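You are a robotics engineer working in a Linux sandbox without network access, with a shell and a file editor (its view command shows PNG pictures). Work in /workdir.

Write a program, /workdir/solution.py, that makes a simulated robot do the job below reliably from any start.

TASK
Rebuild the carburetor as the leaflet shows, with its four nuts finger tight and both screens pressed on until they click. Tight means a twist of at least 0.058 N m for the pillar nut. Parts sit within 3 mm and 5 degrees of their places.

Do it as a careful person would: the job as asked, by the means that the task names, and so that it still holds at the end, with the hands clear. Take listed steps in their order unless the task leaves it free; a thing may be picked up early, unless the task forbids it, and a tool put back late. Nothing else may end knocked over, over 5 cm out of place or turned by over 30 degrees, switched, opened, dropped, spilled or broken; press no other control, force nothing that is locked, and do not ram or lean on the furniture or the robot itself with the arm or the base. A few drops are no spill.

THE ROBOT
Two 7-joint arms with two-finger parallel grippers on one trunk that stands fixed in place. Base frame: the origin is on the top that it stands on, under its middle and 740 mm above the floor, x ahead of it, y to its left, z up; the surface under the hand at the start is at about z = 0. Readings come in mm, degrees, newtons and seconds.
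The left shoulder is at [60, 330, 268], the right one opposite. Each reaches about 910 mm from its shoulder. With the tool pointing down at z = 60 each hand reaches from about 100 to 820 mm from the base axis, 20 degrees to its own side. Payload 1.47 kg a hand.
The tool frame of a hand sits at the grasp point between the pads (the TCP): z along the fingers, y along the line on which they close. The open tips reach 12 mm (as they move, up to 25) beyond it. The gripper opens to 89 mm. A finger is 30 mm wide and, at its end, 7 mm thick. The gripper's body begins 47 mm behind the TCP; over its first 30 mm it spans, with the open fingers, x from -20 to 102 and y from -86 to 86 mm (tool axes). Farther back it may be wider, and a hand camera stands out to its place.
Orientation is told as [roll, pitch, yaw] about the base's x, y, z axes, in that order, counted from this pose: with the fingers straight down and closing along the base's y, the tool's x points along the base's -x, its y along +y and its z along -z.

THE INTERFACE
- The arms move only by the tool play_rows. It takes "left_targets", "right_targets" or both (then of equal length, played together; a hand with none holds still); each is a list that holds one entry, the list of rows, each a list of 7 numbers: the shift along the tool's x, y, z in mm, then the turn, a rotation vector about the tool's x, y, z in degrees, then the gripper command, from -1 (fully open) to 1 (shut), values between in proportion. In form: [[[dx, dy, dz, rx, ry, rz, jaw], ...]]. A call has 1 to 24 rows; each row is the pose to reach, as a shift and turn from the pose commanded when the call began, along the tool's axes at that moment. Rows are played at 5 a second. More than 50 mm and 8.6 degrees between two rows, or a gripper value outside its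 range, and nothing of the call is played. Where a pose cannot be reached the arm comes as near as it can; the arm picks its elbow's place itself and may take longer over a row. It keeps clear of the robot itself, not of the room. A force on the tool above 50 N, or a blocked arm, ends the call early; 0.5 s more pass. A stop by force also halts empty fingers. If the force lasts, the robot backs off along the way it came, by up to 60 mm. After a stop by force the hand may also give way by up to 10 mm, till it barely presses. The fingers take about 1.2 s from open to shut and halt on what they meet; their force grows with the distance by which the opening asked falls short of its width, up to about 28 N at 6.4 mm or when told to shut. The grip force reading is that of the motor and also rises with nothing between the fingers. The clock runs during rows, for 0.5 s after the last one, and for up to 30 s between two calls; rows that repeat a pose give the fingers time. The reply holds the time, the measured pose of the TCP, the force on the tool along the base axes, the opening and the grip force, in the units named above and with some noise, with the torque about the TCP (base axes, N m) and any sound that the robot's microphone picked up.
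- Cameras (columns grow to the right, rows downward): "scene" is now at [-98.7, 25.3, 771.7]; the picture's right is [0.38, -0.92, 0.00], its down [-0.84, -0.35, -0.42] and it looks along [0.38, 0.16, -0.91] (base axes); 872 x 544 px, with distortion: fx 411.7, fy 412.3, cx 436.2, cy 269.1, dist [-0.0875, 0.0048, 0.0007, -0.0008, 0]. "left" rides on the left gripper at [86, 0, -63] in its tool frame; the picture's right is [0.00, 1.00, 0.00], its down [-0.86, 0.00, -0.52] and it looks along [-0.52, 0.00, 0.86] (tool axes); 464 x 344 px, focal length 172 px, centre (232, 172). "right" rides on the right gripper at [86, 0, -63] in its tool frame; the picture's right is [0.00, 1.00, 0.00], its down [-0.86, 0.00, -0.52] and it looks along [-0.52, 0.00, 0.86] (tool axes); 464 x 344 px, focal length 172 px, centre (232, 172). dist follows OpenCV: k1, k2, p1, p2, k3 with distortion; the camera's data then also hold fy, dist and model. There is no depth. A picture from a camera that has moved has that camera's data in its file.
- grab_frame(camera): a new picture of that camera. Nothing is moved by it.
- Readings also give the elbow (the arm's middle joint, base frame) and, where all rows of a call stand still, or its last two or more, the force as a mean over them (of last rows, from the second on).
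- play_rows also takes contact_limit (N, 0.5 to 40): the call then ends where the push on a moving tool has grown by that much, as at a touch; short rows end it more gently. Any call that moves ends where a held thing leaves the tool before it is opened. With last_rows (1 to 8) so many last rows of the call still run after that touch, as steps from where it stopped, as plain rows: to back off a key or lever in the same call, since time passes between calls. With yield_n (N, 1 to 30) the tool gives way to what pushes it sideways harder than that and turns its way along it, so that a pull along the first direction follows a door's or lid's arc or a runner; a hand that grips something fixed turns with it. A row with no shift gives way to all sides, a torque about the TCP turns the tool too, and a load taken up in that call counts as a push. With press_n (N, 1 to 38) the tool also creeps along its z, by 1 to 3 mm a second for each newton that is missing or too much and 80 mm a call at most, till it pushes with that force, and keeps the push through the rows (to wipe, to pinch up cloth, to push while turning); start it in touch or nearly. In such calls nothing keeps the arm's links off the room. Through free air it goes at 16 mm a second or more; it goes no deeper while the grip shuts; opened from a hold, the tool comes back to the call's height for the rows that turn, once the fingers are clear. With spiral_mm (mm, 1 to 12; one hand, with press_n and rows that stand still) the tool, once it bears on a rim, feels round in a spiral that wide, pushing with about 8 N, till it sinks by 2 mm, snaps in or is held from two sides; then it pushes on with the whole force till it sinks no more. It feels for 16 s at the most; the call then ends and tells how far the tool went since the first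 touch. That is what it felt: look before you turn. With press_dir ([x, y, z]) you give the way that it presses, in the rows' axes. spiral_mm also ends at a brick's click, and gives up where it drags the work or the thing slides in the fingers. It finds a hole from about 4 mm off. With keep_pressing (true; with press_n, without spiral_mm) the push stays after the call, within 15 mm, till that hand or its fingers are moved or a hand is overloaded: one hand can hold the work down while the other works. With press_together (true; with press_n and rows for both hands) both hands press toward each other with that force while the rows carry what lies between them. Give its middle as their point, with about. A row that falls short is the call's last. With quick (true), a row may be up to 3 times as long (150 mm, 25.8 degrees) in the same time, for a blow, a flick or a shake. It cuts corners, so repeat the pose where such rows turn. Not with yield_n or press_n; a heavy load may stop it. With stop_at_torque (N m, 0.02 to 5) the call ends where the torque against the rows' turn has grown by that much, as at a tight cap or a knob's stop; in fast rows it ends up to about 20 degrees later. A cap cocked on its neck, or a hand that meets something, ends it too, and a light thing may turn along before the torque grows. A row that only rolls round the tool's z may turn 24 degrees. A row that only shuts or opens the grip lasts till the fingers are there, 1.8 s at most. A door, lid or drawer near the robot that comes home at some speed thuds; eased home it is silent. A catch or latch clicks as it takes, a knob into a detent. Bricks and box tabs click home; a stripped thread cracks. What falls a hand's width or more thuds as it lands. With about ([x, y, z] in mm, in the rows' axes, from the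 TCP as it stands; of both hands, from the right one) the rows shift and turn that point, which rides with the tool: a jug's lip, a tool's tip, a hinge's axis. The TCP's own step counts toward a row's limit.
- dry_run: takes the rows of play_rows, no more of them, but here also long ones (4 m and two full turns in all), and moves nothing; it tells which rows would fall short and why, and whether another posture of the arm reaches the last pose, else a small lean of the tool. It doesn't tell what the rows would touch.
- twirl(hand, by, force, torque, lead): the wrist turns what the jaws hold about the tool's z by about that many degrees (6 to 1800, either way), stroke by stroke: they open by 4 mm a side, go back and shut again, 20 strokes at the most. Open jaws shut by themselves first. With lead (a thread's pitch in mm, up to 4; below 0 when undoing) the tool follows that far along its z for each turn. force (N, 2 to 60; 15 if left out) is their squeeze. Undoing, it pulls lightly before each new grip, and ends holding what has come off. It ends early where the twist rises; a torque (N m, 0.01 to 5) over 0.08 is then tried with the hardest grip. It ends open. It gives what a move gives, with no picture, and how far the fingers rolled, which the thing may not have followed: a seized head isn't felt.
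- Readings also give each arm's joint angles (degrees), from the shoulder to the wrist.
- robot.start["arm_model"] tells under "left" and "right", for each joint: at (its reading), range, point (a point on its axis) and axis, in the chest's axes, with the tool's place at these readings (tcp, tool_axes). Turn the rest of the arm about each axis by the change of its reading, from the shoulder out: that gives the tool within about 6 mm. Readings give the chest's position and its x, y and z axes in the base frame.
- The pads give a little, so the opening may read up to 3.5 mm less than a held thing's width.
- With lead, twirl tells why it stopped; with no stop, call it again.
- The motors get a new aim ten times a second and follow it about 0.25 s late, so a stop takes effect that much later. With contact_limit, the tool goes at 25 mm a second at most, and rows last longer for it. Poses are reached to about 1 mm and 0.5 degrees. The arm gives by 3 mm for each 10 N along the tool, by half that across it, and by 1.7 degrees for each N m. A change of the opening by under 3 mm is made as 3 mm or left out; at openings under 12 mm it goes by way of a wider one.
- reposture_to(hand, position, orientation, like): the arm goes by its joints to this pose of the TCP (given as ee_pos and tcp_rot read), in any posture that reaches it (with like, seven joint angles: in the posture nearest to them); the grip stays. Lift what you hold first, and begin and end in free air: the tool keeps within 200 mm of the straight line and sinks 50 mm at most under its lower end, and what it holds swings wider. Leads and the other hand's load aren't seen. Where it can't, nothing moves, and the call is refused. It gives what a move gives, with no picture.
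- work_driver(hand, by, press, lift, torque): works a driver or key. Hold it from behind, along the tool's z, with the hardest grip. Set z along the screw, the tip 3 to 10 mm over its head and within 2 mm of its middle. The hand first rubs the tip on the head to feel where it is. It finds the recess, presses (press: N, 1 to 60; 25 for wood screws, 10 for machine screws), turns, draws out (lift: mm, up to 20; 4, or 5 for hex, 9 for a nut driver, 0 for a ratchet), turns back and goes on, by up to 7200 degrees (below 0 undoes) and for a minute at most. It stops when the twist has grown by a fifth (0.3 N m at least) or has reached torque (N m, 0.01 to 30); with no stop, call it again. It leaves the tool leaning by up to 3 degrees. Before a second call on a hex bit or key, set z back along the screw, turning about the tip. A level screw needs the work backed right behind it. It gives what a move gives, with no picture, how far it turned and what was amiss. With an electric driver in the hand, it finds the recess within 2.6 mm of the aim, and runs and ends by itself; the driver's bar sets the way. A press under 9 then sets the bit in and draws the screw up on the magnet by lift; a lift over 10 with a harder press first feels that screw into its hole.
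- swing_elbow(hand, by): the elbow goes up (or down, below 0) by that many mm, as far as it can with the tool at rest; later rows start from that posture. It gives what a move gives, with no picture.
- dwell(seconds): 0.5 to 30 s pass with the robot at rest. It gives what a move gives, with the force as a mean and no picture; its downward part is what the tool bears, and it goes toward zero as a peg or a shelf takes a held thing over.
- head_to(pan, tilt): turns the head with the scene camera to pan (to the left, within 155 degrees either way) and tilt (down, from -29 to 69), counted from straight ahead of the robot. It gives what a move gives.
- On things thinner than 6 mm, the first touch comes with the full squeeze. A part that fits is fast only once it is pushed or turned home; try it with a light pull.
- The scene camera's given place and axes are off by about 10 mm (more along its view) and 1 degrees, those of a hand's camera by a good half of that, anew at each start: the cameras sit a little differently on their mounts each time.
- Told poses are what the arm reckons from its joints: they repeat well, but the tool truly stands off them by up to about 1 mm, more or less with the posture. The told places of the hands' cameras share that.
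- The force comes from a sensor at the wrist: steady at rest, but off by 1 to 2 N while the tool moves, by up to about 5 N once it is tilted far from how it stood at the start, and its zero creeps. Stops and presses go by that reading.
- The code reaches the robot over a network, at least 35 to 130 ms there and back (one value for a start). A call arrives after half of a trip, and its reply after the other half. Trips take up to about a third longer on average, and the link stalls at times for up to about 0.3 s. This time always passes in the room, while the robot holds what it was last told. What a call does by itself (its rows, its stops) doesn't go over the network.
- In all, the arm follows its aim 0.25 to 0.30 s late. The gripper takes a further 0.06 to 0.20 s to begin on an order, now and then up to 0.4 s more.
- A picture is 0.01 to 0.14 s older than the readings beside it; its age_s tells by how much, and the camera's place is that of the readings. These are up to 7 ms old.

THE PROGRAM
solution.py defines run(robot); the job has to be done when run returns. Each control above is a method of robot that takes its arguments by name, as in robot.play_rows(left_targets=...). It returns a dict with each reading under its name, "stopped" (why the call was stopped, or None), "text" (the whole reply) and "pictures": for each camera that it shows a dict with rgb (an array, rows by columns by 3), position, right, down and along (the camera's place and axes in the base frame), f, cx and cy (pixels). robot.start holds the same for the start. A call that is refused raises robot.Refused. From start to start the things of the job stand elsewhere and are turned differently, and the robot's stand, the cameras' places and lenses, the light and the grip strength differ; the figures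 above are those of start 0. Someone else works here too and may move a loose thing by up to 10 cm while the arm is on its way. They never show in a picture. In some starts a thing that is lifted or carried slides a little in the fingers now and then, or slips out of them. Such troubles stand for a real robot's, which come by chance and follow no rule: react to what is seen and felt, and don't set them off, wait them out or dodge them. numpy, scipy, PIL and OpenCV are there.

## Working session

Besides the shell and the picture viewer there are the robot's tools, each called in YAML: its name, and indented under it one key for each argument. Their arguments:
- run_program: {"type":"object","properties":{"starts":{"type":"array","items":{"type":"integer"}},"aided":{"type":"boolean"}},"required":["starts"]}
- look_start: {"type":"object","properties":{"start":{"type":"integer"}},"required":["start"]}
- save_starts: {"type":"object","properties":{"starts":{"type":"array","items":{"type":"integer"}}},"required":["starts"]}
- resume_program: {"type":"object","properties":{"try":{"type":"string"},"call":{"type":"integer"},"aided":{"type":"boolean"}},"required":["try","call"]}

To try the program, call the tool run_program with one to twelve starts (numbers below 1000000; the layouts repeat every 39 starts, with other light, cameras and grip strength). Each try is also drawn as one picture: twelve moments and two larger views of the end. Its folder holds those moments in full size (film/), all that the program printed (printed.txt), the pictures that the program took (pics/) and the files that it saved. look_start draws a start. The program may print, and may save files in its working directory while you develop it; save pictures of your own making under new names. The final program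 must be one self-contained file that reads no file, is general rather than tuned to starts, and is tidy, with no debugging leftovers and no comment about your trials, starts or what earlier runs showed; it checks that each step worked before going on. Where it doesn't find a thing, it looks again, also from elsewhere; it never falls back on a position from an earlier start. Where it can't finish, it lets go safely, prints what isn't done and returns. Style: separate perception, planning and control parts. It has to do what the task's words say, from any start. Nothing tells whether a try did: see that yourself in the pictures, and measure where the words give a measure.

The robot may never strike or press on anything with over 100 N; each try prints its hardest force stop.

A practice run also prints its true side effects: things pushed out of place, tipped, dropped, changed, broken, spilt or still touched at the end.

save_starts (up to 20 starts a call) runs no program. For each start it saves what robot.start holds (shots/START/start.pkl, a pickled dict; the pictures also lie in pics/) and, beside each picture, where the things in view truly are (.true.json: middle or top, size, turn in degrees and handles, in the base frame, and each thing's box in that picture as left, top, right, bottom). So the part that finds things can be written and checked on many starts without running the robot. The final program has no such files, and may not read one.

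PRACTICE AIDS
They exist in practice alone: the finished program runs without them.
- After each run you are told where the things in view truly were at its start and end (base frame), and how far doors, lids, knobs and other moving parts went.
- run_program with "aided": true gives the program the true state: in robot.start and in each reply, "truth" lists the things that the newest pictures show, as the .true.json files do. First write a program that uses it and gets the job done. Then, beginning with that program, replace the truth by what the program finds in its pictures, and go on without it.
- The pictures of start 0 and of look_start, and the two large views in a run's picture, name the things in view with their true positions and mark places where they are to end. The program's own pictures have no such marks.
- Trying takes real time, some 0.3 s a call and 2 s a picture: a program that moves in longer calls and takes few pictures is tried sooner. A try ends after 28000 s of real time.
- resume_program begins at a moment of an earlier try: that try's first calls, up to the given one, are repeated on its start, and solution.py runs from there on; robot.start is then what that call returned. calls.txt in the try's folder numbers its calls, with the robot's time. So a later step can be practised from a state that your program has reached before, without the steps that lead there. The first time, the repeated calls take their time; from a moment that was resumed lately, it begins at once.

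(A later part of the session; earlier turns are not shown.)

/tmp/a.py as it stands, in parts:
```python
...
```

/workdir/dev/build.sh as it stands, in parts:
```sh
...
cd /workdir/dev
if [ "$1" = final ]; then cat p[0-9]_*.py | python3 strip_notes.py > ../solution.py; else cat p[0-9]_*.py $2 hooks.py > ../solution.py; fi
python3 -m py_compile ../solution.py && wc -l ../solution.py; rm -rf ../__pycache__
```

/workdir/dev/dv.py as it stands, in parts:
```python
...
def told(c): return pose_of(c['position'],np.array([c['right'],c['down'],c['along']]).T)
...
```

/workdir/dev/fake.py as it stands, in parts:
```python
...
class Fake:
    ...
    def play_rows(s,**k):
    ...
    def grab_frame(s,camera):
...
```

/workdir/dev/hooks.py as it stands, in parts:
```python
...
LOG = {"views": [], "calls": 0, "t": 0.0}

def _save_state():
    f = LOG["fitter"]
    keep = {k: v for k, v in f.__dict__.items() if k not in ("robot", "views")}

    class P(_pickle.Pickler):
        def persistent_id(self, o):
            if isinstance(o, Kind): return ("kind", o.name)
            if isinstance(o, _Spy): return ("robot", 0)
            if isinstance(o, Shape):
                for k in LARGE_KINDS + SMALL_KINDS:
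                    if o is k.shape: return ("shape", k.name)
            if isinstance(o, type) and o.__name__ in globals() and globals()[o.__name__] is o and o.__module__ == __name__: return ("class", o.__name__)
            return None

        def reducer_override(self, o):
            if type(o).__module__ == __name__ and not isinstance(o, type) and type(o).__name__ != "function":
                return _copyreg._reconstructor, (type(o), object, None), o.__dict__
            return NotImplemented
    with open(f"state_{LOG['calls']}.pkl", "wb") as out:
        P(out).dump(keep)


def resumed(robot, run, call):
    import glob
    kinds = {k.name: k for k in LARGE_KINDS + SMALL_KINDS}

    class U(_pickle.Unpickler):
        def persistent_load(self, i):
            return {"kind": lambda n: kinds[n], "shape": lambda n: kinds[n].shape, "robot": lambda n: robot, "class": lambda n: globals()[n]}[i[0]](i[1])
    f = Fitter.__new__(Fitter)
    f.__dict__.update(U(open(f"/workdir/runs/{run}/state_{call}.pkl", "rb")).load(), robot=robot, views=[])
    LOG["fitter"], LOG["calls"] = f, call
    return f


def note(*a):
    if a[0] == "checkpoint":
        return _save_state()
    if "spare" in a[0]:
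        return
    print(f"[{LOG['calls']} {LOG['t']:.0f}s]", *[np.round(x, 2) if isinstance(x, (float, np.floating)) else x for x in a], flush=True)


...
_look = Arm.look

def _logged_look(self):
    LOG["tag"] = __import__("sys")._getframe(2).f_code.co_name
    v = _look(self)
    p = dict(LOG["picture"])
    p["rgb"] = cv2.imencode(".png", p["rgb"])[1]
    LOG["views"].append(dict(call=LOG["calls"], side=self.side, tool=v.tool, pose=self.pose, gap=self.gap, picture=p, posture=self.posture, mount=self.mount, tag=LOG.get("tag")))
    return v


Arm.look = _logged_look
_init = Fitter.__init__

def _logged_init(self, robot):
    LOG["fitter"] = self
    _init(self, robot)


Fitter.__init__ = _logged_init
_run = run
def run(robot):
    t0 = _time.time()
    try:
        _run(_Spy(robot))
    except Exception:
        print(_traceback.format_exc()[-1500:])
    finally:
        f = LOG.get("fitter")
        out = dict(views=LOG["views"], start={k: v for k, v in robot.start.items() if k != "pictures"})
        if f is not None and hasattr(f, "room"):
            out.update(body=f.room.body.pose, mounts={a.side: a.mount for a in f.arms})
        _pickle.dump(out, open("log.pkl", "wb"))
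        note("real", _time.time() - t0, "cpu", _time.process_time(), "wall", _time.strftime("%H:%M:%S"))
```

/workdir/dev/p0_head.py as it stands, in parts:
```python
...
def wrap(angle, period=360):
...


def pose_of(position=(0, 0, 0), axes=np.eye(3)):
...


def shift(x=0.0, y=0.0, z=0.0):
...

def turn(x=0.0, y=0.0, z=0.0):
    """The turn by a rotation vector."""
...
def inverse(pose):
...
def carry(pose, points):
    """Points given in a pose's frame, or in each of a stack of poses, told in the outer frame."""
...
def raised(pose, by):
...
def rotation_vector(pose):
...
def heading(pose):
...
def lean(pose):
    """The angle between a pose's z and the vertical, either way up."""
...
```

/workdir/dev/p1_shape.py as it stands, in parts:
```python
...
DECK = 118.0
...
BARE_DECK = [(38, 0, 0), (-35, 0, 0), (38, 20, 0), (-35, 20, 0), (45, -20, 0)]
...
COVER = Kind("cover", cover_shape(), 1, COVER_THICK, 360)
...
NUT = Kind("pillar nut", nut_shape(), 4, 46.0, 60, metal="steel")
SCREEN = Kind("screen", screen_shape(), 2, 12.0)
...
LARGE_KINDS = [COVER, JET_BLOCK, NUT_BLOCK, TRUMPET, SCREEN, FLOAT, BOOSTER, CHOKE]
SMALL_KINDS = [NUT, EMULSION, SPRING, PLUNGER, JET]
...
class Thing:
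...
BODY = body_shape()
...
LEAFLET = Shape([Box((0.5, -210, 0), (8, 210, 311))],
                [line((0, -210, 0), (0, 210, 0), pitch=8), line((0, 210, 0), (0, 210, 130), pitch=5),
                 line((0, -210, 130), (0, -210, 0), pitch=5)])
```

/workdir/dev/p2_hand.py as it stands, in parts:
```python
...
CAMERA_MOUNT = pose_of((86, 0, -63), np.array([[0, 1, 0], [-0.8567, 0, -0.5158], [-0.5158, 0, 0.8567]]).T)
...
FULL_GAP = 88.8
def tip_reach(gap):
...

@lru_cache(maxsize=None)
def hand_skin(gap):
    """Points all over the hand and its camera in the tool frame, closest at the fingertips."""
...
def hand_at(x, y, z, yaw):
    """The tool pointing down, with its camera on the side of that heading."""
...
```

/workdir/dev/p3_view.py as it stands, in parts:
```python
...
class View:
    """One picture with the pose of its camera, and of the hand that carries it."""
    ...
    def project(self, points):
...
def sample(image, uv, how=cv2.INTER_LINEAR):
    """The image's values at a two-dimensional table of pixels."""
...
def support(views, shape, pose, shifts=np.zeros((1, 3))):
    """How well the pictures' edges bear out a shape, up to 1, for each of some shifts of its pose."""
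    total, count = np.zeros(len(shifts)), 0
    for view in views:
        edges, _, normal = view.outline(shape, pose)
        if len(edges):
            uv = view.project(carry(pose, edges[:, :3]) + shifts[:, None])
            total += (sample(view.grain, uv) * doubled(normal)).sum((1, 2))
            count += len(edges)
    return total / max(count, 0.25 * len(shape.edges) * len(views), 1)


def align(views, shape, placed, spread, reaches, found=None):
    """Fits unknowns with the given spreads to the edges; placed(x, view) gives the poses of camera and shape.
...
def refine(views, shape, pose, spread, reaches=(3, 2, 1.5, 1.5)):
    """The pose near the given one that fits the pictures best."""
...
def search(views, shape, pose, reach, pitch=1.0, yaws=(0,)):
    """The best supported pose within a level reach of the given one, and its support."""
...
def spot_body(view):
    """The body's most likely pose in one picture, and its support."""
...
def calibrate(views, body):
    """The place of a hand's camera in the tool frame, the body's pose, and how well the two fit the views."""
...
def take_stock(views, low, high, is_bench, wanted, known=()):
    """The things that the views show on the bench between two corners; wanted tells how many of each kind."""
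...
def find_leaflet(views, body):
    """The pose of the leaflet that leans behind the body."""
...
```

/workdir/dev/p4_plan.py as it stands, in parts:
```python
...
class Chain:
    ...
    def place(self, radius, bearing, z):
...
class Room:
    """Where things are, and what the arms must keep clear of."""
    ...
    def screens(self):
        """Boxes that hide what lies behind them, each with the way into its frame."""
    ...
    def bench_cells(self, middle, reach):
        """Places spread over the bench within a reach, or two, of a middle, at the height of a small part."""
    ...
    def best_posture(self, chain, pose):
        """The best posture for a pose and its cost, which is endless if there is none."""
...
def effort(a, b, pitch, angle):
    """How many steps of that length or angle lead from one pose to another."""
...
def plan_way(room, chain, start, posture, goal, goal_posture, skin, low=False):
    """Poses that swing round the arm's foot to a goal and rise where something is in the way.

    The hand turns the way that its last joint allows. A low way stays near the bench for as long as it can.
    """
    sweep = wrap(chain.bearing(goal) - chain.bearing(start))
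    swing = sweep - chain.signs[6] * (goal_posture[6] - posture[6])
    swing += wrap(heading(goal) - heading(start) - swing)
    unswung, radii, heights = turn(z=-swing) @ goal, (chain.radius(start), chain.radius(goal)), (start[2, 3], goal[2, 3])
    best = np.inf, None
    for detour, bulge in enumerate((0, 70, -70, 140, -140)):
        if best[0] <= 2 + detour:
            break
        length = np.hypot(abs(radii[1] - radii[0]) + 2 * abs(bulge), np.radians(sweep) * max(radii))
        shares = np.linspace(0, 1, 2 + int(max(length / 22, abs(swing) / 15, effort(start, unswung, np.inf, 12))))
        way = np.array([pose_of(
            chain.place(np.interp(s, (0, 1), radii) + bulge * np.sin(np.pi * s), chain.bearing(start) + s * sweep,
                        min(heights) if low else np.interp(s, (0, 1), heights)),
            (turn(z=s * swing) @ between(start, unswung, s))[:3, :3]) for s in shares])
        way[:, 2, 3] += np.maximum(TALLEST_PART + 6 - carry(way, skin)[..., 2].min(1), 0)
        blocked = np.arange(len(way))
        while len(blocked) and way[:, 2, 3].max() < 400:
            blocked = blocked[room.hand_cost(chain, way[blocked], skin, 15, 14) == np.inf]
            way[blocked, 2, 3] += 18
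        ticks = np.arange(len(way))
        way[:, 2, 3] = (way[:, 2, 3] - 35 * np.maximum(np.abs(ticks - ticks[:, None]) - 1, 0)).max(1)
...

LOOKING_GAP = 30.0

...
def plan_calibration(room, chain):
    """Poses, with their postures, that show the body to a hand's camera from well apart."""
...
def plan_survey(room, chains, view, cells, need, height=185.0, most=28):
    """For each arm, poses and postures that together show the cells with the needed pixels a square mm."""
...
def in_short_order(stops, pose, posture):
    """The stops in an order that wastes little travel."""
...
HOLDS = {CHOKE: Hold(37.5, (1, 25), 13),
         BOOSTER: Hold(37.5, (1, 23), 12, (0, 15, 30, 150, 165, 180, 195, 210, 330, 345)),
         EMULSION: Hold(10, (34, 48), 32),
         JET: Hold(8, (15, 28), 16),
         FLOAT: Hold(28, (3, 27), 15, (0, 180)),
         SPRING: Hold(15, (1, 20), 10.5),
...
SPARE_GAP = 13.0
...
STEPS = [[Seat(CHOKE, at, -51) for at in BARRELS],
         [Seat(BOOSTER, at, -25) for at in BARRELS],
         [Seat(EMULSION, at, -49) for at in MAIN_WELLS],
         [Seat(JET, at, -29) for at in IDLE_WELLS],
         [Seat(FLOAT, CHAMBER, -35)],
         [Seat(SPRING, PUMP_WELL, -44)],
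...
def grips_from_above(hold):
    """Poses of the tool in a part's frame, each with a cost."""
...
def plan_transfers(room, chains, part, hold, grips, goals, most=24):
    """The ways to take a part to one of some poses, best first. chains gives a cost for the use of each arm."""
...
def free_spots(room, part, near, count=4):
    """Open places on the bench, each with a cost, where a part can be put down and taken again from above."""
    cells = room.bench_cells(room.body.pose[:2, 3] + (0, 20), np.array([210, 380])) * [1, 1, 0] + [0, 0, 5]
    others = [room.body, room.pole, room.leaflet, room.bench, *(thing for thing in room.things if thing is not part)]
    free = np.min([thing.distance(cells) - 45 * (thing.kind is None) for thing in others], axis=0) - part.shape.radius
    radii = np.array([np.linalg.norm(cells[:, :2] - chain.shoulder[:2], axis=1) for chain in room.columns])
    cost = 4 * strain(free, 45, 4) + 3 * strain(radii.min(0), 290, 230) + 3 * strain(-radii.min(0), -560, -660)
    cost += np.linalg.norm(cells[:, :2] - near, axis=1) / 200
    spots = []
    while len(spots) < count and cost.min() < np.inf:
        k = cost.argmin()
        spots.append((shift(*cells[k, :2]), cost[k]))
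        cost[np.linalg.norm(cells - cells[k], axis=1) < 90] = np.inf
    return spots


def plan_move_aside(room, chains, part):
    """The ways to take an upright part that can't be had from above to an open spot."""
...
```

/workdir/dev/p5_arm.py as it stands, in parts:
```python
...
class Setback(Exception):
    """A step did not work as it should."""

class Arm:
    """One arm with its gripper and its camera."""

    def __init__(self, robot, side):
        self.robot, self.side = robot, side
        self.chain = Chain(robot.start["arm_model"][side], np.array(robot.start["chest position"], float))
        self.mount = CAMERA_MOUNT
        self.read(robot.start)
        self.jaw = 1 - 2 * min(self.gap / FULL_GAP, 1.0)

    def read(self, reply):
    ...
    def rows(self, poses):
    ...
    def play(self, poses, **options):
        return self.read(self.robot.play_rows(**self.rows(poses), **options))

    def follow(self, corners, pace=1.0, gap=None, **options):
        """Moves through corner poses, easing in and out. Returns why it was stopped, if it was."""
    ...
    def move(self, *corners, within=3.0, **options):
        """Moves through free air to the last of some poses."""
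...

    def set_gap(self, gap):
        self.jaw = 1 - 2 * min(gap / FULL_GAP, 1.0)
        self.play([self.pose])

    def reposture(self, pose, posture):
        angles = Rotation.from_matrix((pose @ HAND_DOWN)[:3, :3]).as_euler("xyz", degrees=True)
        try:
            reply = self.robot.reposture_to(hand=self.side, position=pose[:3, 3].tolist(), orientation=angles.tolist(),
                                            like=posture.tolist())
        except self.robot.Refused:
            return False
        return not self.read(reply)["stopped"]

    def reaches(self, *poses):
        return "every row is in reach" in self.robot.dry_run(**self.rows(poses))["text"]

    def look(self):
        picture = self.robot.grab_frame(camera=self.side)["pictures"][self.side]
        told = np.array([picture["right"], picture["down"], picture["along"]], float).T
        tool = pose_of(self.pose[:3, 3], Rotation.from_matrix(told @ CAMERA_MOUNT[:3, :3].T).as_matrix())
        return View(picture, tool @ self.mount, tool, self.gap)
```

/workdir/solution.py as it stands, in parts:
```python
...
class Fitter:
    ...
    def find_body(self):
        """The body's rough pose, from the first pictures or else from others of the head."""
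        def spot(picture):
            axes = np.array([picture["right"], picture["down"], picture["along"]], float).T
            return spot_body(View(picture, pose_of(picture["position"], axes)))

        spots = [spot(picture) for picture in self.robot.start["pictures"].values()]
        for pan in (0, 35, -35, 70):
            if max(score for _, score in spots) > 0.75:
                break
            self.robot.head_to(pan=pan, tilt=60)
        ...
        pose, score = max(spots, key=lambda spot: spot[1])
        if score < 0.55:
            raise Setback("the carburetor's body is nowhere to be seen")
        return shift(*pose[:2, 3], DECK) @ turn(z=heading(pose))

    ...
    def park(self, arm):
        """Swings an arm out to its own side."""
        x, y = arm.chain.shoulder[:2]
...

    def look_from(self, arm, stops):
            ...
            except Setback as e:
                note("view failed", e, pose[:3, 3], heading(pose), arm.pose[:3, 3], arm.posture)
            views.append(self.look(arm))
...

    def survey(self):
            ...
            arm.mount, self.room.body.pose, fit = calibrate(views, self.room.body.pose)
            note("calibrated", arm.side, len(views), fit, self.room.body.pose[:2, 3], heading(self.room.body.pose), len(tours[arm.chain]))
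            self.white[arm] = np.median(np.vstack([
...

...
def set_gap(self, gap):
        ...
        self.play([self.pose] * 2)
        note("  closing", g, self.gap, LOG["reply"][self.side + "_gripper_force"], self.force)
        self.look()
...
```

```bash
cd /workdir/dev; python3 - <<'E'
p=open('p4_plan.py').read()
p=p.replace('''    best = np.inf, None
    for detour''','''    best = np.inf, None

    def height(share):
        from_top = share if heights[0] > heights[1] else 1 - share
        return min(heights) + (not low) * np.ptp(heights) * (1 - from_top ** 2)

    for detour''').replace('''chain.bearing(start) + s * sweep,
                        min(heights) if low else np.interp(s, (0, 1), heights)),''','''chain.bearing(start) + s * sweep, height(s)),''')
open('p4_plan.py','w').write(p)

p=open('p2_hand.py').read()
p=p.replace('''@lru_cache(maxsize=None)
def hand_skin''','''@lru_cache(maxsize=32)
def hand_skin''')
open('p2_hand.py','w').write(p)

p=open('p5_arm.py').read()
p=p.replace('''class Arm:''','''class Lost(Setback):
    """A part is no longer where it was thought to be."""

    def __init__(self, part, near, what):
        super().__init__(f"the {part.kind.name} {what}")
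        self.part, self.near = part, np.array(near[:2])


@dataclass
class Load:
    """A part between the fingers."""
    part: Thing
    pose: np.ndarray      # in the tool frame
    width: float


class Arm:''')
p=p.replace("self.mount = CAMERA_MOUNT\n","self.mount, self.white, self.load = CAMERA_MOUNT, np.zeros(3), None\n")
p=p.replace('''        return self.read(self.robot.play_rows(**self.rows(poses), **options))
''','''        reply = self.read(self.robot.play_rows(**self.rows(poses), **options))
        if self.load and (self.gap < self.load.width - 5 or "left the tool" in (reply["stopped"] or "")):
            part, self.load = self.load.part, None
            raise Lost(part, self.pose[:3, 3], "slipped out of the fingers")
        return reply

    def skin(self, gap=None):
        """Points all over the hand, at any opening up to the given one, and over what it holds."""
        skin = hand_skin(round(self.gap))
        if gap is not None:
            skin = np.vstack([skin, hand_skin(round(gap))])
        return np.vstack([skin, carry(self.load.pose, self.load.part.shape.bounds.skin(12))]) if self.load else skin
''')
p=p.replace('''    def set_gap(self, gap):
        self.jaw = 1 - 2 * min(gap / FULL_GAP, 1.0)
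        self.play([self.pose])
''','''    def set_gap(self, gap):
        self.jaw = 1 - 2 * np.clip(gap / FULL_GAP, 0, 1)
        self.play([self.pose])

    def let_go(self, spare=9.0):
        width, self.load = self.load.width, None
        self.set_gap(width + spare)

    def feel(self, *corners, limit=4.0, pace=0.04):
        """Moves slowly through some poses. Returns whether a touch ended it."""
        return self.follow(corners, pace, contact_limit=limit) is not None

    def press(self, force, seconds=0.4, **options):
        return self.play([self.pose] * round(5 * seconds), press_n=force, **options)

    def twirl(self, by, torque):
        """Turns a nut clockwise. Returns whether the twist rose to that torque."""
        self.load = None
        reply = self.read(self.robot.twirl(hand=self.side, by=by, force=15, torque=torque, lead=1.0))
        self.jaw = 1 - 2 * self.gap / FULL_GAP
        note("  twirl", reply["text"][reply["text"].find("fingers rolled"):].replace("\\n", " | ")[:200])
        return "rose to the torque" in (reply["stopped"] or "")
''')
p=p.replace('''        return "every row is in reach" in self.robot.dry_run(**self.rows(poses))["text"]
''','''        try:
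            text = self.robot.dry_run(**self.rows(poses))["text"]
        except self.robot.Refused:
            return False
        if "every row is in reach" not in text:
            note("  dry run:", text.replace("\\n", " | ")[:230])
        return "every row is in reach" in text
''')
p=p.replace('''    def look(self):''','''    def look(self, screens=()):''').replace('''        return View(picture, tool @ self.mount, tool, self.gap)''','''        view = View(picture, tool @ self.mount, tool, self.gap)
        view.white, view.screens = self.white, [*view.screens, *screens]
        return view''')
open('p5_arm.py','w').write(p)

p=open('p3_view.py').read()
p+='''def locate(view, part, reach=6):
    """The pose near its known one at which a close view shows a part, or None."""
    yaws = range(-6, 7, 2) if part.kind.period or lean(part.pose) > 20 else (0,)
    pose, _ = search([view], part.shape, part.pose, reach, 1.0, yaws)
    pose = refine([view], part.shape, pose, (2, 2, 0, 0, 0, 4 * (len(yaws) > 1)), (2, 1.5))
    score = support([view], part.shape, pose)[0]
    note(" seen", pose[:3, 3] - part.pose[:3, 3], wrap(heading(pose) - heading(part.pose)), score)
    return pose if score > (0.22 if part.kind in SMALL_KINDS else 0.4) else None


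def locate_in_hand(view, shape, held, turns):
    """The pose in the tool frame at which a view shows a held part, which may have slid, and its support."""
    def placed(x, view):
        return view.camera, view.tool @ shift(*x[:3]) @ pad @ turn(y=x[3]) @ inverse(pad) @ held @ turn(z=x[4])

    pad = shift(z=tip_reach(view.gap) - 6)
    pose = placed(align([view], shape, placed, (1, 0.6, 0.3, 0.3, 2 * turns), (2, 1.5)), view)[1]
    return inverse(view.tool) @ pose, support([view], shape, pose)[0]


'''
open('p3_view.py','w').write(p)
E
cat > p6_job.py <<'E'
class Crew:
    """Moves the two arms about the room, one at a time, and looks for things with their cameras."""

    def __init__(self, robot):
        self.robot, self.working = robot, None
        self.arms = [Arm(robot, side) for side in ("left", "right")]
        self.room = Room([arm.chain for arm in self.arms], self.find_body())
        self.hands = []

    def find_body(self):
        """The body's rough pose, from the first pictures or else from others of the head."""
        def spot(picture):
            axes = np.array([picture["right"], picture["down"], picture["along"]], float).T
            return spot_body(View(picture, pose_of(picture["position"], axes)))

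        spots = [spot(picture) for picture in self.robot.start["pictures"].values()]
        for pan in (0, 35, -35, 70):
            if max(score for _, score in spots) > 0.75:
                break
            self.robot.head_to(pan=pan, tilt=60)
            spots.append(spot(self.robot.grab_frame(camera="scene")["pictures"]["scene"]))
        pose, score = max(spots, key=lambda spot: spot[1])
        if score < 0.55:
            raise Setback("the carburetor's body is nowhere to be seen")
        return shift(*pose[:2, 3], DECK) @ turn(z=heading(pose))

    def call(self, arm):
        """Makes room for an arm by parking the other one."""
        if self.working is not arm:
            self.park(*[other for other in self.arms if other is not arm])
            self.working = arm

    def park(self, arm):
        """Swings an arm out to its own side."""
        bearing = 65 * np.sign(arm.chain.shoulder[1])
        yaw = bearing + np.clip(wrap(heading(arm.pose) - arm.chain.bearing(arm.pose)), -100, 100)
        pose = hand_at(*arm.chain.place(440, bearing, 320), yaw)
        posture, _ = self.room.best_posture(arm.chain, pose)
        arm.move(*plan_way(self.room, arm.chain, arm.pose, arm.posture, pose, posture, arm.skin()), within=30)

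    def travel(self, arm, goal, posture, gap=None, within=3.0):
        self.call(arm)
        way = plan_way(self.room, arm.chain, arm.pose, arm.posture, goal, posture, arm.skin(gap), low=bool(arm.load))
        arm.move(*way, within=within, gap=gap, pace=0.6 if arm.load else 1.0)

    def look(self, arm):
        return arm.look(self.room.screens())

    def look_from(self, arm, stops):
        views = []
        for pose, posture in in_short_order(stops, arm.pose, arm.posture):
            try:
                self.travel(arm, pose, posture, LOOKING_GAP, within=15)
            except Setback as setback:
                note("view failed", setback, pose[:3, 3], heading(pose), arm.pose[:3, 3], arm.posture)
            views.append(self.look(arm))
        return views

    def plan_views(self, cells, need):
        lens = View(self.robot.start["pictures"]["left"], np.eye(4))
        return plan_survey(self.room, [arm.chain for arm in self.hands], lens, cells, need)

    def survey(self):
        """Calibrates the hands' cameras on the body and finds all things round it."""
        room, views = self.room, []
        stops = {arm: plan_calibration(room, arm.chain) for arm in self.arms}
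        self.hands = [arm for arm in self.arms if len(stops[arm]) >= 4]
        middle, reach = room.body.pose[:2, 3] + (30, 15), np.array([300, 410])
        tours = self.plan_views(room.bench_cells(middle, reach), 1.3)
        for arm in self.hands:
            close = self.look_from(arm, stops[arm])
            arm.mount, room.body.pose, fit = calibrate(close, room.body.pose)
            arm.white[:] = deck_white(close, room.body.pose)
            note("calibrated", arm.side, len(close), fit, room.body.pose[:2, 3], heading(room.body.pose), len(tours[arm.chain]))
            views += close + self.look_from(arm, tours[arm.chain])
        room.leaflet = Thing(LEAFLET, find_leaflet(views, room.body.pose))
        room.things = take_stock(views, middle - reach - 30, middle + reach + 30, room.is_bench,
                                 {kind: kind.count for kind in LARGE_KINDS + SMALL_KINDS})
        note("found", len(room.things))

    def seek(self, kind, near):
        """Looks for one more part of a kind, in ever wider circles."""
        room, views = self.room, []
        for reach in (110, 260):
            tours = self.plan_views(room.bench_cells(near, reach), 1.1)
            for arm in sorted(self.hands, key=lambda arm: arm is not self.working):
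                views += self.look_from(arm, tours[arm.chain])
            found = take_stock(views, near - reach - 40, near + reach + 40, room.is_bench, {kind: 1}, room.things)
            note("seek", kind.name, reach, len(views), [(t.pose[:2, 3], round(t.score, 2)) for t in found])
            if found:
                room.things += found
                return
        raise Setback(f"a {kind.name} is nowhere to be seen")


class Fitter:
    """Takes the parts one by one and fits them to the body."""

    def __init__(self, crew):
        self.crew, self.room = crew, crew.room
        self.fitted, self.last_seen = {}, {}
        self.cover_offset = np.eye(4)

    def fit(self, seat):
        """Fills a seat, starting afresh after each setback."""
        for _ in range(7):
            try:
                if self.try_to_fit(seat):
                    return
            except Setback as setback:
                print(f"Setback: {setback}.")
                note("SETBACK", self.crew.working.pose[:3, 3], self.crew.working.gap)
                self.recover(setback)
        raise Setback(f"a {seat.kind.name} could not be fitted")

    def recover(self, setback):
        arm = self.crew.working
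        if isinstance(setback, Lost):
            self.room.things = [thing for thing in self.room.things if thing is not setback.part]
            self.last_seen[setback.part.kind] = setback.near
        if arm.load:
            arm.follow([raised(arm.pose, 45)], pace=0.3)
            self.put_aside(arm)
        else:
            arm.follow([arm.pose @ shift(z=-35)], pace=0.3)

    def try_to_fit(self, seat):
        """Fits a part, or else makes one ready for it. Returns whether the seat is filled."""
        kind, hold, room = seat.kind, HOLDS[seat.kind], self.room
        if sum(thing.kind is kind for thing in room.things) < kind.count:
            self.crew.seek(kind, self.last_seen.get(kind, room.body.pose[:2, 3]))
        parts = [thing for thing in room.things if thing.kind is kind and thing not in self.fitted.values()]
        end = seat.pose(room.body.pose, seat.let_go)
        goals = [(end @ turn(z=yaw), 0.0) for yaw in range(0, 360, kind.period if kind.period > 60 else 15)]
        transfers = [transfer for part in parts
                     for transfer in plan_transfers(room, self.arm_costs(), part, hold, grips_from_above(hold), goals)]
        transfer = self.first_workable([transfer for transfer in transfers if transfer.cost < 14])
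        if not transfer:
            self.move_aside(parts[0])
            return False
        arm = self.pick(transfer)
        self.mount(arm, seat, transfer)
        return True

    def arm_costs(self):
        return {arm.chain: 1.5 * (arm is not self.crew.working) for arm in self.crew.hands}

    def arm_of(self, transfer):
        return next(arm for arm in self.crew.arms if arm.chain is transfer.chain)

    def first_workable(self, transfers):
        """The best of some transfers that a dry run bears out, or None."""
        failed = []
        for transfer in sorted(transfers, key=lambda transfer: transfer.cost):
            arm, grasp, end = self.arm_of(transfer), transfer.part.pose @ transfer.grip, transfer.goal @ transfer.grip
            if any(arm is other and effort(bad, pose, 5, 20) < 1 for other, bad in failed for pose in (grasp, end)):
                continue
            self.crew.call(arm)
            skin, above = hand_skin(transfer.hold.width + SPARE_GAP), grasp @ shift(z=-40)
            there = thinned(plan_way(self.room, arm.chain, arm.pose, arm.posture, above, transfer.pick_posture, skin), 10)
            onward = thinned(plan_way(self.room, arm.chain, raised(grasp, 50), transfer.pick_posture, raised(end, 45),
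                                      transfer.goal_posture, skin, low=True), 12)
            if arm.reaches(*there, grasp, *onward, end):
                note("PLAN", transfer.part.kind.name, transfer.part.pose[:2, 3].round(), arm.side, transfer.cost, "lean", round(lean(grasp)), "to", transfer.goal[:3, 3].round())
                return transfer
            failed.append((arm, end if arm.reaches(*there, grasp) else grasp))
            if len(failed) >= 8:
                break
        return None

    def pick(self, transfer):
        """Takes a part, and returns the arm that holds it."""
        arm, part, hold = self.arm_of(transfer), transfer.part, transfer.hold
        inside = tip_reach(hold.width) - carry(inverse(transfer.grip), part.shape.bounds.skin(99))[:, 2].min()

        def before(distance):
            return part.pose @ transfer.grip @ shift(z=-distance)

        self.crew.travel(arm, before(inside + 14), transfer.pick_posture, hold.width + SPARE_GAP)
        pose = locate(self.crew.look(arm), part)
        if pose is None:
            raise Lost(part, part.pose[:3, 3], "isn't where it was")
        part.pose = pose
        arm.move(before(inside + 5), within=1.0)
        if arm.feel(before(0), pace=0.08) and effort(arm.pose, before(0), 3, 90) > 1:
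            raise Lost(part, part.pose[:3, 3], "is blocked, or has been moved")
        held = inverse(arm.pose) @ part.pose
        held[1, 3] = 0
        arm.set_gap(hold.width - hold.squeeze)
        note(" gripped", arm.gap, LOG["reply"][arm.side + "_gripper_force"], arm.force)
        if not hold.width - 4.5 < arm.gap < hold.width + 2.5:
            arm.set_gap(hold.width + SPARE_GAP)
            raise Lost(part, part.pose[:3, 3], "didn't come between the fingers")
        self.room.things.remove(part)
        arm.load = Load(part, held, arm.gap)
        return arm

    def move_aside(self, part):
        """Takes a part from a cramped place to an open one."""
        transfer = self.first_workable(plan_move_aside(self.room, self.arm_costs(), part))
        if not transfer:
            raise Setback(f"the {part.kind.name} can't be reached")
        self.put_down(self.pick(transfer), transfer.goal, transfer.goal_posture)

    def put_aside(self, arm):
        """Stands what a hand holds on an open spot."""
        grip = inverse(arm.load.pose)
        goals = [(self.room.best_posture(arm.chain, spot @ turn(z=yaw) @ grip), cost, spot @ turn(z=yaw))
                 for spot, cost in free_spots(self.room, arm.load.part, arm.pose[:2, 3]) for yaw in range(0, 360, 45)]
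        (posture, _), _, goal = min(goals, key=lambda goal: goal[0][1] + goal[1])
        self.put_down(arm, goal, posture)

    def put_down(self, arm, goal, posture):
        part, end = arm.load.part, goal @ inverse(arm.load.pose)
        self.crew.travel(arm, raised(end, 12), posture)
        arm.feel(raised(end, -4), limit=3)
        part.pose = shift(*(arm.pose @ arm.load.pose)[:2, 3] - goal[:2, 3]) @ goal
        note(" put down", (arm.pose @ arm.load.pose)[:3, 3] - goal[:3, 3], arm.force)
        arm.let_go(SPARE_GAP)
        self.room.things.append(part)
        arm.move(arm.pose @ shift(z=-45), pace=0.4)

    def sight_body(self, view):
        """The body's pose as this hand sees it, by the cover once that is on."""
        covered = any(seat.kind is COVER for seat in self.fitted)
        shape, offset = (COVER.shape, self.cover_offset) if covered else (BODY, np.eye(4))
        pose = refine([view], shape, self.room.body.pose @ offset, (1.5, 1.5, 0.5, 0, 0, 0.3))
        note(" site", (pose @ inverse(offset))[:3, 3] - self.room.body.pose[:3, 3], support([view], shape, pose)[0])
        return pose @ inverse(offset)

    def mount(self, arm, seat, transfer):
        kind, part, body = seat.kind, arm.load.part, self.room.body.pose
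        spin, load = inverse(seat.pose(body, seat.let_go)) @ transfer.goal, arm.load

        def aim(z):
            return seat.pose(body, z) @ spin @ inverse(load.pose)

        def height():
            return (inverse(body) @ arm.pose @ load.pose)[2, 3]

        self.crew.travel(arm, aim(seat.hover) @ shift(-95 * (kind is COVER)), transfer.goal_posture)
        view = self.crew.look(arm)
        seen, score = locate_in_hand(view, kind.shape, load.pose, kind.period > 60)
        note(" held", seen[:3, 3] - load.pose[:3, 3], rotation_vector(seen @ inverse(load.pose)), score, arm.gap)
        LOG["views"][-1].update(kind=kind.name, held=load.pose, role="hover")
        load.pose = seen
        view.screens.append((inverse(view.tool @ load.pose), part.shape.bounds))
        body = self.sight_body(view)
        arm.move(aim(seat.hover), aim(seat.enters + 5), within=0.4, pace=0.5)
        touched = arm.feel(aim(seat.let_go - 2 * (seat.let_go == seat.home)), limit=5)
        note(" lowered", touched, (inverse(seat.pose(body, 0)) @ arm.pose @ load.pose)[:3, 3], arm.force)
        if kind is NUT:
            self.screw_down(arm, seat, aim, height())
        elif kind is SCREEN:
            self.press_on(arm, seat, aim)
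        else:
            if height() > max(seat.let_go + 2, seat.enters - 6):
                reply = arm.press(8, spiral_mm=3)
                note(" spiral", (inverse(seat.pose(body, 0)) @ arm.pose @ load.pose)[:3, 3], reply["stopped"])
            if height() > max(seat.let_go + 2, seat.enters - 6):
                raise Setback(f"the {kind.name} doesn't go in")
            arm.let_go()
        arm.move(raised(arm.pose, 42), pace=0.5)
        view = self.crew.look(arm)
        LOG["views"][-1].update(kind=kind.name, seat=seat.pose(body, seat.home) @ spin, role="after")
        if kind is COVER:
            self.cover_offset = inverse(body) @ refine([view], COVER.shape, body, (1, 1, 0.2, 0, 0, 0.5))
            note(" cover offset", self.cover_offset[:3, 3], heading(self.cover_offset))
        part.pose = seat.pose(self.room.body.pose, seat.home) @ spin
        self.room.things.append(part)
        self.fitted[seat] = part

    def screw_down(self, arm, seat, aim, start):
        for call in range(1, 7):
            if arm.twirl(720, 0.1):
                return
            arm.move(aim(max(seat.home, start - 1.67 * call)), within=0.7)
        raise Setback("a pillar nut doesn't get tight")

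    def press_on(self, arm, seat, aim):
        arm.let_go()
        arm.move(raised(arm.pose, 18), pace=0.3)
        self.crew.look(arm)
        arm.set_gap(46)
        arm.feel(raised(arm.pose, -25), limit=3)
        for force in (10, 18, 28):
            reply = arm.press(force, 1.6)
            note(" press", force, arm.pose[2, 3] + 0 - tip_reach(arm.gap) - DECK, arm.force, [l for l in reply["text"].split("\n") if "sound" in l or "click" in l])
            if "click" in reply["text"]:
                break


def run(robot):
    crew = Crew(robot)
    crew.survey()
    work(Fitter(crew))


def work(fitter):
    for seat in [seat for step in STEPS for seat in step][len(fitter.fitted):]:
        note("checkpoint", fitter)
        fitter.fit(seat)


E
python3 - <<'E'
p=open('p3_view.py').read()
p+='''def deck_white(views, body):
    """The tone of the body's bare top face, against which a camera's colours are told."""
    return np.median(np.vstack([sample(view.tone, view.project(carry(body, BARE_DECK))[None])[0] for view in views]), 0)


'''
open('p3_view.py','w').write(p)
p=open('p4_plan.py').read()
p=p.replace('''LOOKING_GAP = 30.0''','''def thinned(way, count):
    return [way[k] for k in np.unique(np.linspace(0, len(way) - 1, count).round().astype(int))]


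LOOKING_GAP = 30.0''')
open('p4_plan.py','w').write(p)
p=open('hooks.py').read()
p=p.replace('''def _save_state():
    f = LOG["fitter"]
    keep = {k: v for k, v in f.__dict__.items() if k not in ("robot", "views")}
''','''def _save_state(keep):
''').replace("return _save_state()","return _save_state(a[1])").replace('''            if isinstance(o, _Spy)''','''            if isinstance(o, Seat): return ("seat", [s for st in STEPS for s in st].index(o))
            if isinstance(o, _Spy)''').replace('''"robot": lambda n: robot,''','''"robot": lambda n: robot, "seat": lambda n: [s for st in STEPS for s in st][n],''')
a=p.index("    f = Fitter.__new__"); b=p.index("def note")
p=p[:a]+'''    f = U(open(f"/workdir/runs/{run}/state_{call}.pkl", "rb")).load()
    LOG["crew"], LOG["calls"] = f.crew, call
    return f


'''+p[b:]
p=p.replace("def _logged_look(self):","def _logged_look(self, screens=()):").replace("v = _look(self)","v = _look(self, screens)").replace("_init = Fitter.__init__","_init = Crew.__init__").replace("Fitter.__init__ = _logged_init","Crew.__init__ = _logged_init").replace('LOG["fitter"] = self','LOG["crew"] = self').replace('LOG.get("fitter")','LOG.get("crew")')
p=p.replace("mounts={a.side: a.mount for a in f.arms})","mounts={a.side: a.mount for a in f.arms}, whites={a.side: a.white for a in f.arms}, leaflet=f.room.leaflet.pose)")
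p=p.replace('''    print(f"[{LOG['calls']} {LOG['t']:.0f}s]", *[np.round(x, 2) if isinstance(x, (float, np.floating)) else x for x in a], flush=True)''','''    with open("notes.txt", "a") as out:
        _print(f"[{LOG['calls']} {LOG['t']:.0f}s]", *[np.round(x, 2) if isinstance(x, (float, np.floating)) else x for x in a], file=out)''')
p=p.replace('''def _save_state''','''_print = print


def print(*a):
    _print(*a)
    note("PRINT", *a)


def _save_state''',1).replace("print(_traceback.format_exc()[-1500:])","note('CRASH', _traceback.format_exc()[-1500:]); _print(_traceback.format_exc()[-260:])")
open('hooks.py','w').write(p)
E
./build.sh dev; (python3 - "(0,1,2,3,4,5,7,8)" < /tmp/a.py > /tmp/o1 2>&1 &  python3 - "(12,15,17,18,6,9,11)" < /tmp/a.py > /tmp/o2 2>&1; wait); cat /tmp/o1 /tmp/o2
```

```text
1782 ../solution.py
0 36s [255.  75.] 
   tube[87 15] -> 5 L lean 15 to [ 320. -185.] [  6.   8.  71. 150.   6.  38.  42.] 8s 
   venturi[  97 -218] -> 4 R lean 40 to [ 345. -235.] [130. -15. -20. 173. -30.  61.  -9.] 4s 
   float[ 167 -234] -> 3 R lean 28 to [ 320. -210.] [ 76. -22. -14. 174. -26.  54. -15.] 2s 
   spring[ 127 -154] -> 2 R lean 15 to [ 320. -185.] [ 71. -17.  -1. 171.  -2.  41.  -3.] 8s 
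   trumpet[241 404] -> 2 L lean 15 to [420. 465.] [-19. -20.  -2. 169.  -3.  46.  -3.] 4s 
   nut[ 69 423] -> 2 L lean 40 to [320. 465.] [-80. -12.  -3. 166.  -1.  66.  -0.] 2s 
   nut[173 478] -> 1 L lean 15 to [320. 465.] [-48. -25.  -0. 171.  -5.  49. -12.] 2s
1 28s [254.  25.] 
   jet[ 123 -218] -> 2 R lean 28 to [ 294. -160.] [ 60. -16.   1. 170.   0.  54.   0.] 6s 
   float[383  37] -> NONE 
   plunger[ 231 -269] -> 1 L lean 15 to [ 319. -210.] [70. 43. -1. 86. 20. 55. 72.] 6s 
   nut[146 243] -> 2 L lean 28 to [319. 215.] [ 35. -23.   4. 171.   6.  60.   3.] 3s 
   nut[198 421] -> 2 L lean 28 to [344. 415.] [-48. -17.  -1. 166.  13.  57.  15.] 2s 
   screen[  34 -175] -> 3 R lean 28 to [ 319. -185.] [ 71. -16.  12. 172.  26.  50.  15.] 4s
2 17s [305.  25.] 
   tube[ 185 -333] -> 3 R lean 28 to [ 395. -285.] [ 12. -20.  -7. 173.  -8.  55.  -3.] 5s 
   trumpet[190 359] -> 2 L lean 28 to [420. 415.] [ -9. -18.  -3. 169.  -2.  57.  -0.] 4s
3 11s [305.  25.] 
   cover[248 281] -> 5 R lean 15 to [334. 275.] [69. 50.  1. 75. 15. 61. 60.] 2s
4 16s [305.  25.] 
   nut[184 363] -> 2 L lean 28 to [345. 365.] [-20. -21.   4. 170.   3.  60.  -0.] 2s 
   nut[177 293] -> 2 L lean 40 to [320. 215.] [  1.  -8.   1. 162.   9.  65.   6.] 3s 
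   nut[236 334] -> 1 L lean 28 to [345. 340.] [  9. -14.   4. 164. -12.  57. -15.] 2s
5 21s [305.  76.] 
   tube[ 151 -215] -> 2 R lean 28 to [145. -59.] [ 39. -13.   4. 168.   9.  53.   6.] 6s 
   jet[ 195 -266] -> 2 R lean 28 to [ 320. -234.] [ 19. -13.  -4. 167.   8.  53.   9.] 5s 
   nut[192 431] -> 2 L lean 28 to [320. 466.] [-46. -15.  -4. 164.   9.  58.  12.] 2s
7 22s [255. -25.] 
   venturi[150 -58] -> 4 L lean 15 to [445. 315.] [ 50.  19.  33. 131. -29.  48. -24.] 6s 
   float[ 137 -174] -> 5 R lean 15 to [ 320. -310.] [ 101.  -30.  -48.  172.  -29.   48. -156.] 1s 
   spring[  -8 -308] -> NONE 
   trumpet[245 352] -> 1 L lean 15 to [345. 365.] [ -5. -23.  -1. 171.  -2.  47.  -3.] 4s 
   nut[ 42 190] -> 2 L lean 40 to [295. 165.] [ 64. -12.   6. 165.  20.  66.  12.] 2s
8 16s [305. 125.] 
   venturi[283   8] -> 6 L lean 28 to [220. -60.] [ 72.  16.  -3. 134. -35.  47. -39.] 5s 
   nut[194 245] -> 2 L lean 28 to [345. 315.] [  6. -23.   3. 171.  21.  57.  21.] 3s
12 18s [305. 225.] 
   trumpet[142 230] -> 2 L lean 28 to [270. -10.] [ 53. -19.  -1. 170.  -1.  57.  -0.] 5s 
   nut[421 203] -> 2 L lean 15 to [395.  40.] [ 23.  13.  -4. 130.   1.  52.  -0.] 4s
15 14s [304. 425.] 
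   venturi[160 392] -> 3 L lean 40 to [244. 115.] [-57.  -9.  -1. 168.  16.  60.   9.] 3s 
   jet[417 360] -> 2 L lean 15 to [419. 240.] [ -4.  12.   0. 135.  -2.  48.  -3.] 6s
17 17s [305. 325.] 
   tube[160 235] -> 2 L lean 28 to [220.  90.] [ 46. -13.  -2. 168.  -1.  53.  -0.] 7s 
   screen[438 275] -> 2 L lean 15 to [395. 115.] [  5.  15.   2. 133.   2.  46.   6.] 4s
18 14s [305. 325.] 
   tube[162 249] -> 2 R lean 28 to [295.  90.] [ 75.  32.  -1. 111.  50.  33.  78.] 5s 
   jet[245 323] -> NONE
6 10s [255. 275.] 
   float[ 71 155] -> 4 L lean 15 to [170.  65.] [118. -30. -27. 177. -34.  46. -21.] 1s 
   cover[146 475] -> 7 L lean 40 to [210.   0.] [-42.  -6.   7. 165. -26.  58. -15.] 1s
9 32s [255. -25.] 
   tube[ 246 -373] -> 1 R lean 15 to [ 345. -335.] [ -8. -18.  -3. 170.  -6.  43.  -6.] 6s 
   venturi[ 196 -226] -> 2 L lean 15 to [ 370. -235.] [ 72.  35.  -1. 103.  22.  45.  72.] 5s 
   jet[ 183 -343] -> 2 R lean 28 to [ 345. -335.] [ -9. -18.  -1. 171.   3.  55.   3.] 5s 
   jet[ 216 -311] -> 2 R lean 28 to [ 345. -335.] [ -8. -12.   7. 165.   9.  54.   6.] 5s 
   trumpet[193 314] -> 2 L lean 28 to [445. 365.] [ -2. -18.   4. 169.   5.  57.   3.] 4s
11 11s [305. 425.] 
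   venturi[162 296] -> 12 L lean 40 to [370. 215.] [ 42. -17.  32. 176. -14.  54. 159.] 1s 
   float[115 189] -> 2 L lean 28 to [245. 140.] [ 64. -12.  -5. 167.   7.  53.   9.] 3s
```

```bash
cd /workdir; ls; ls dev; wc -l dev/p*.py
```

```text
dev
pics
runs
shots
solution.py
start0
base0.py
build.sh
det.py
dv.py
evdet.py
evplan.py
fake.py
geo.py
hooks.py
ik.py
kin0.py
old
p0_head.py
p1_shape.py
p2_hand.py
p3_view.py
p4_plan.py
p5_arm.py
p6_job.py
stock.pkl
  129 dev/p0_head.py
  214 dev/p1_shape.py
   34 dev/p2_hand.py
  392 dev/p3_view.py
  442 dev/p4_plan.py
  150 dev/p5_arm.py
  304 dev/p6_job.py
 1665 total
```

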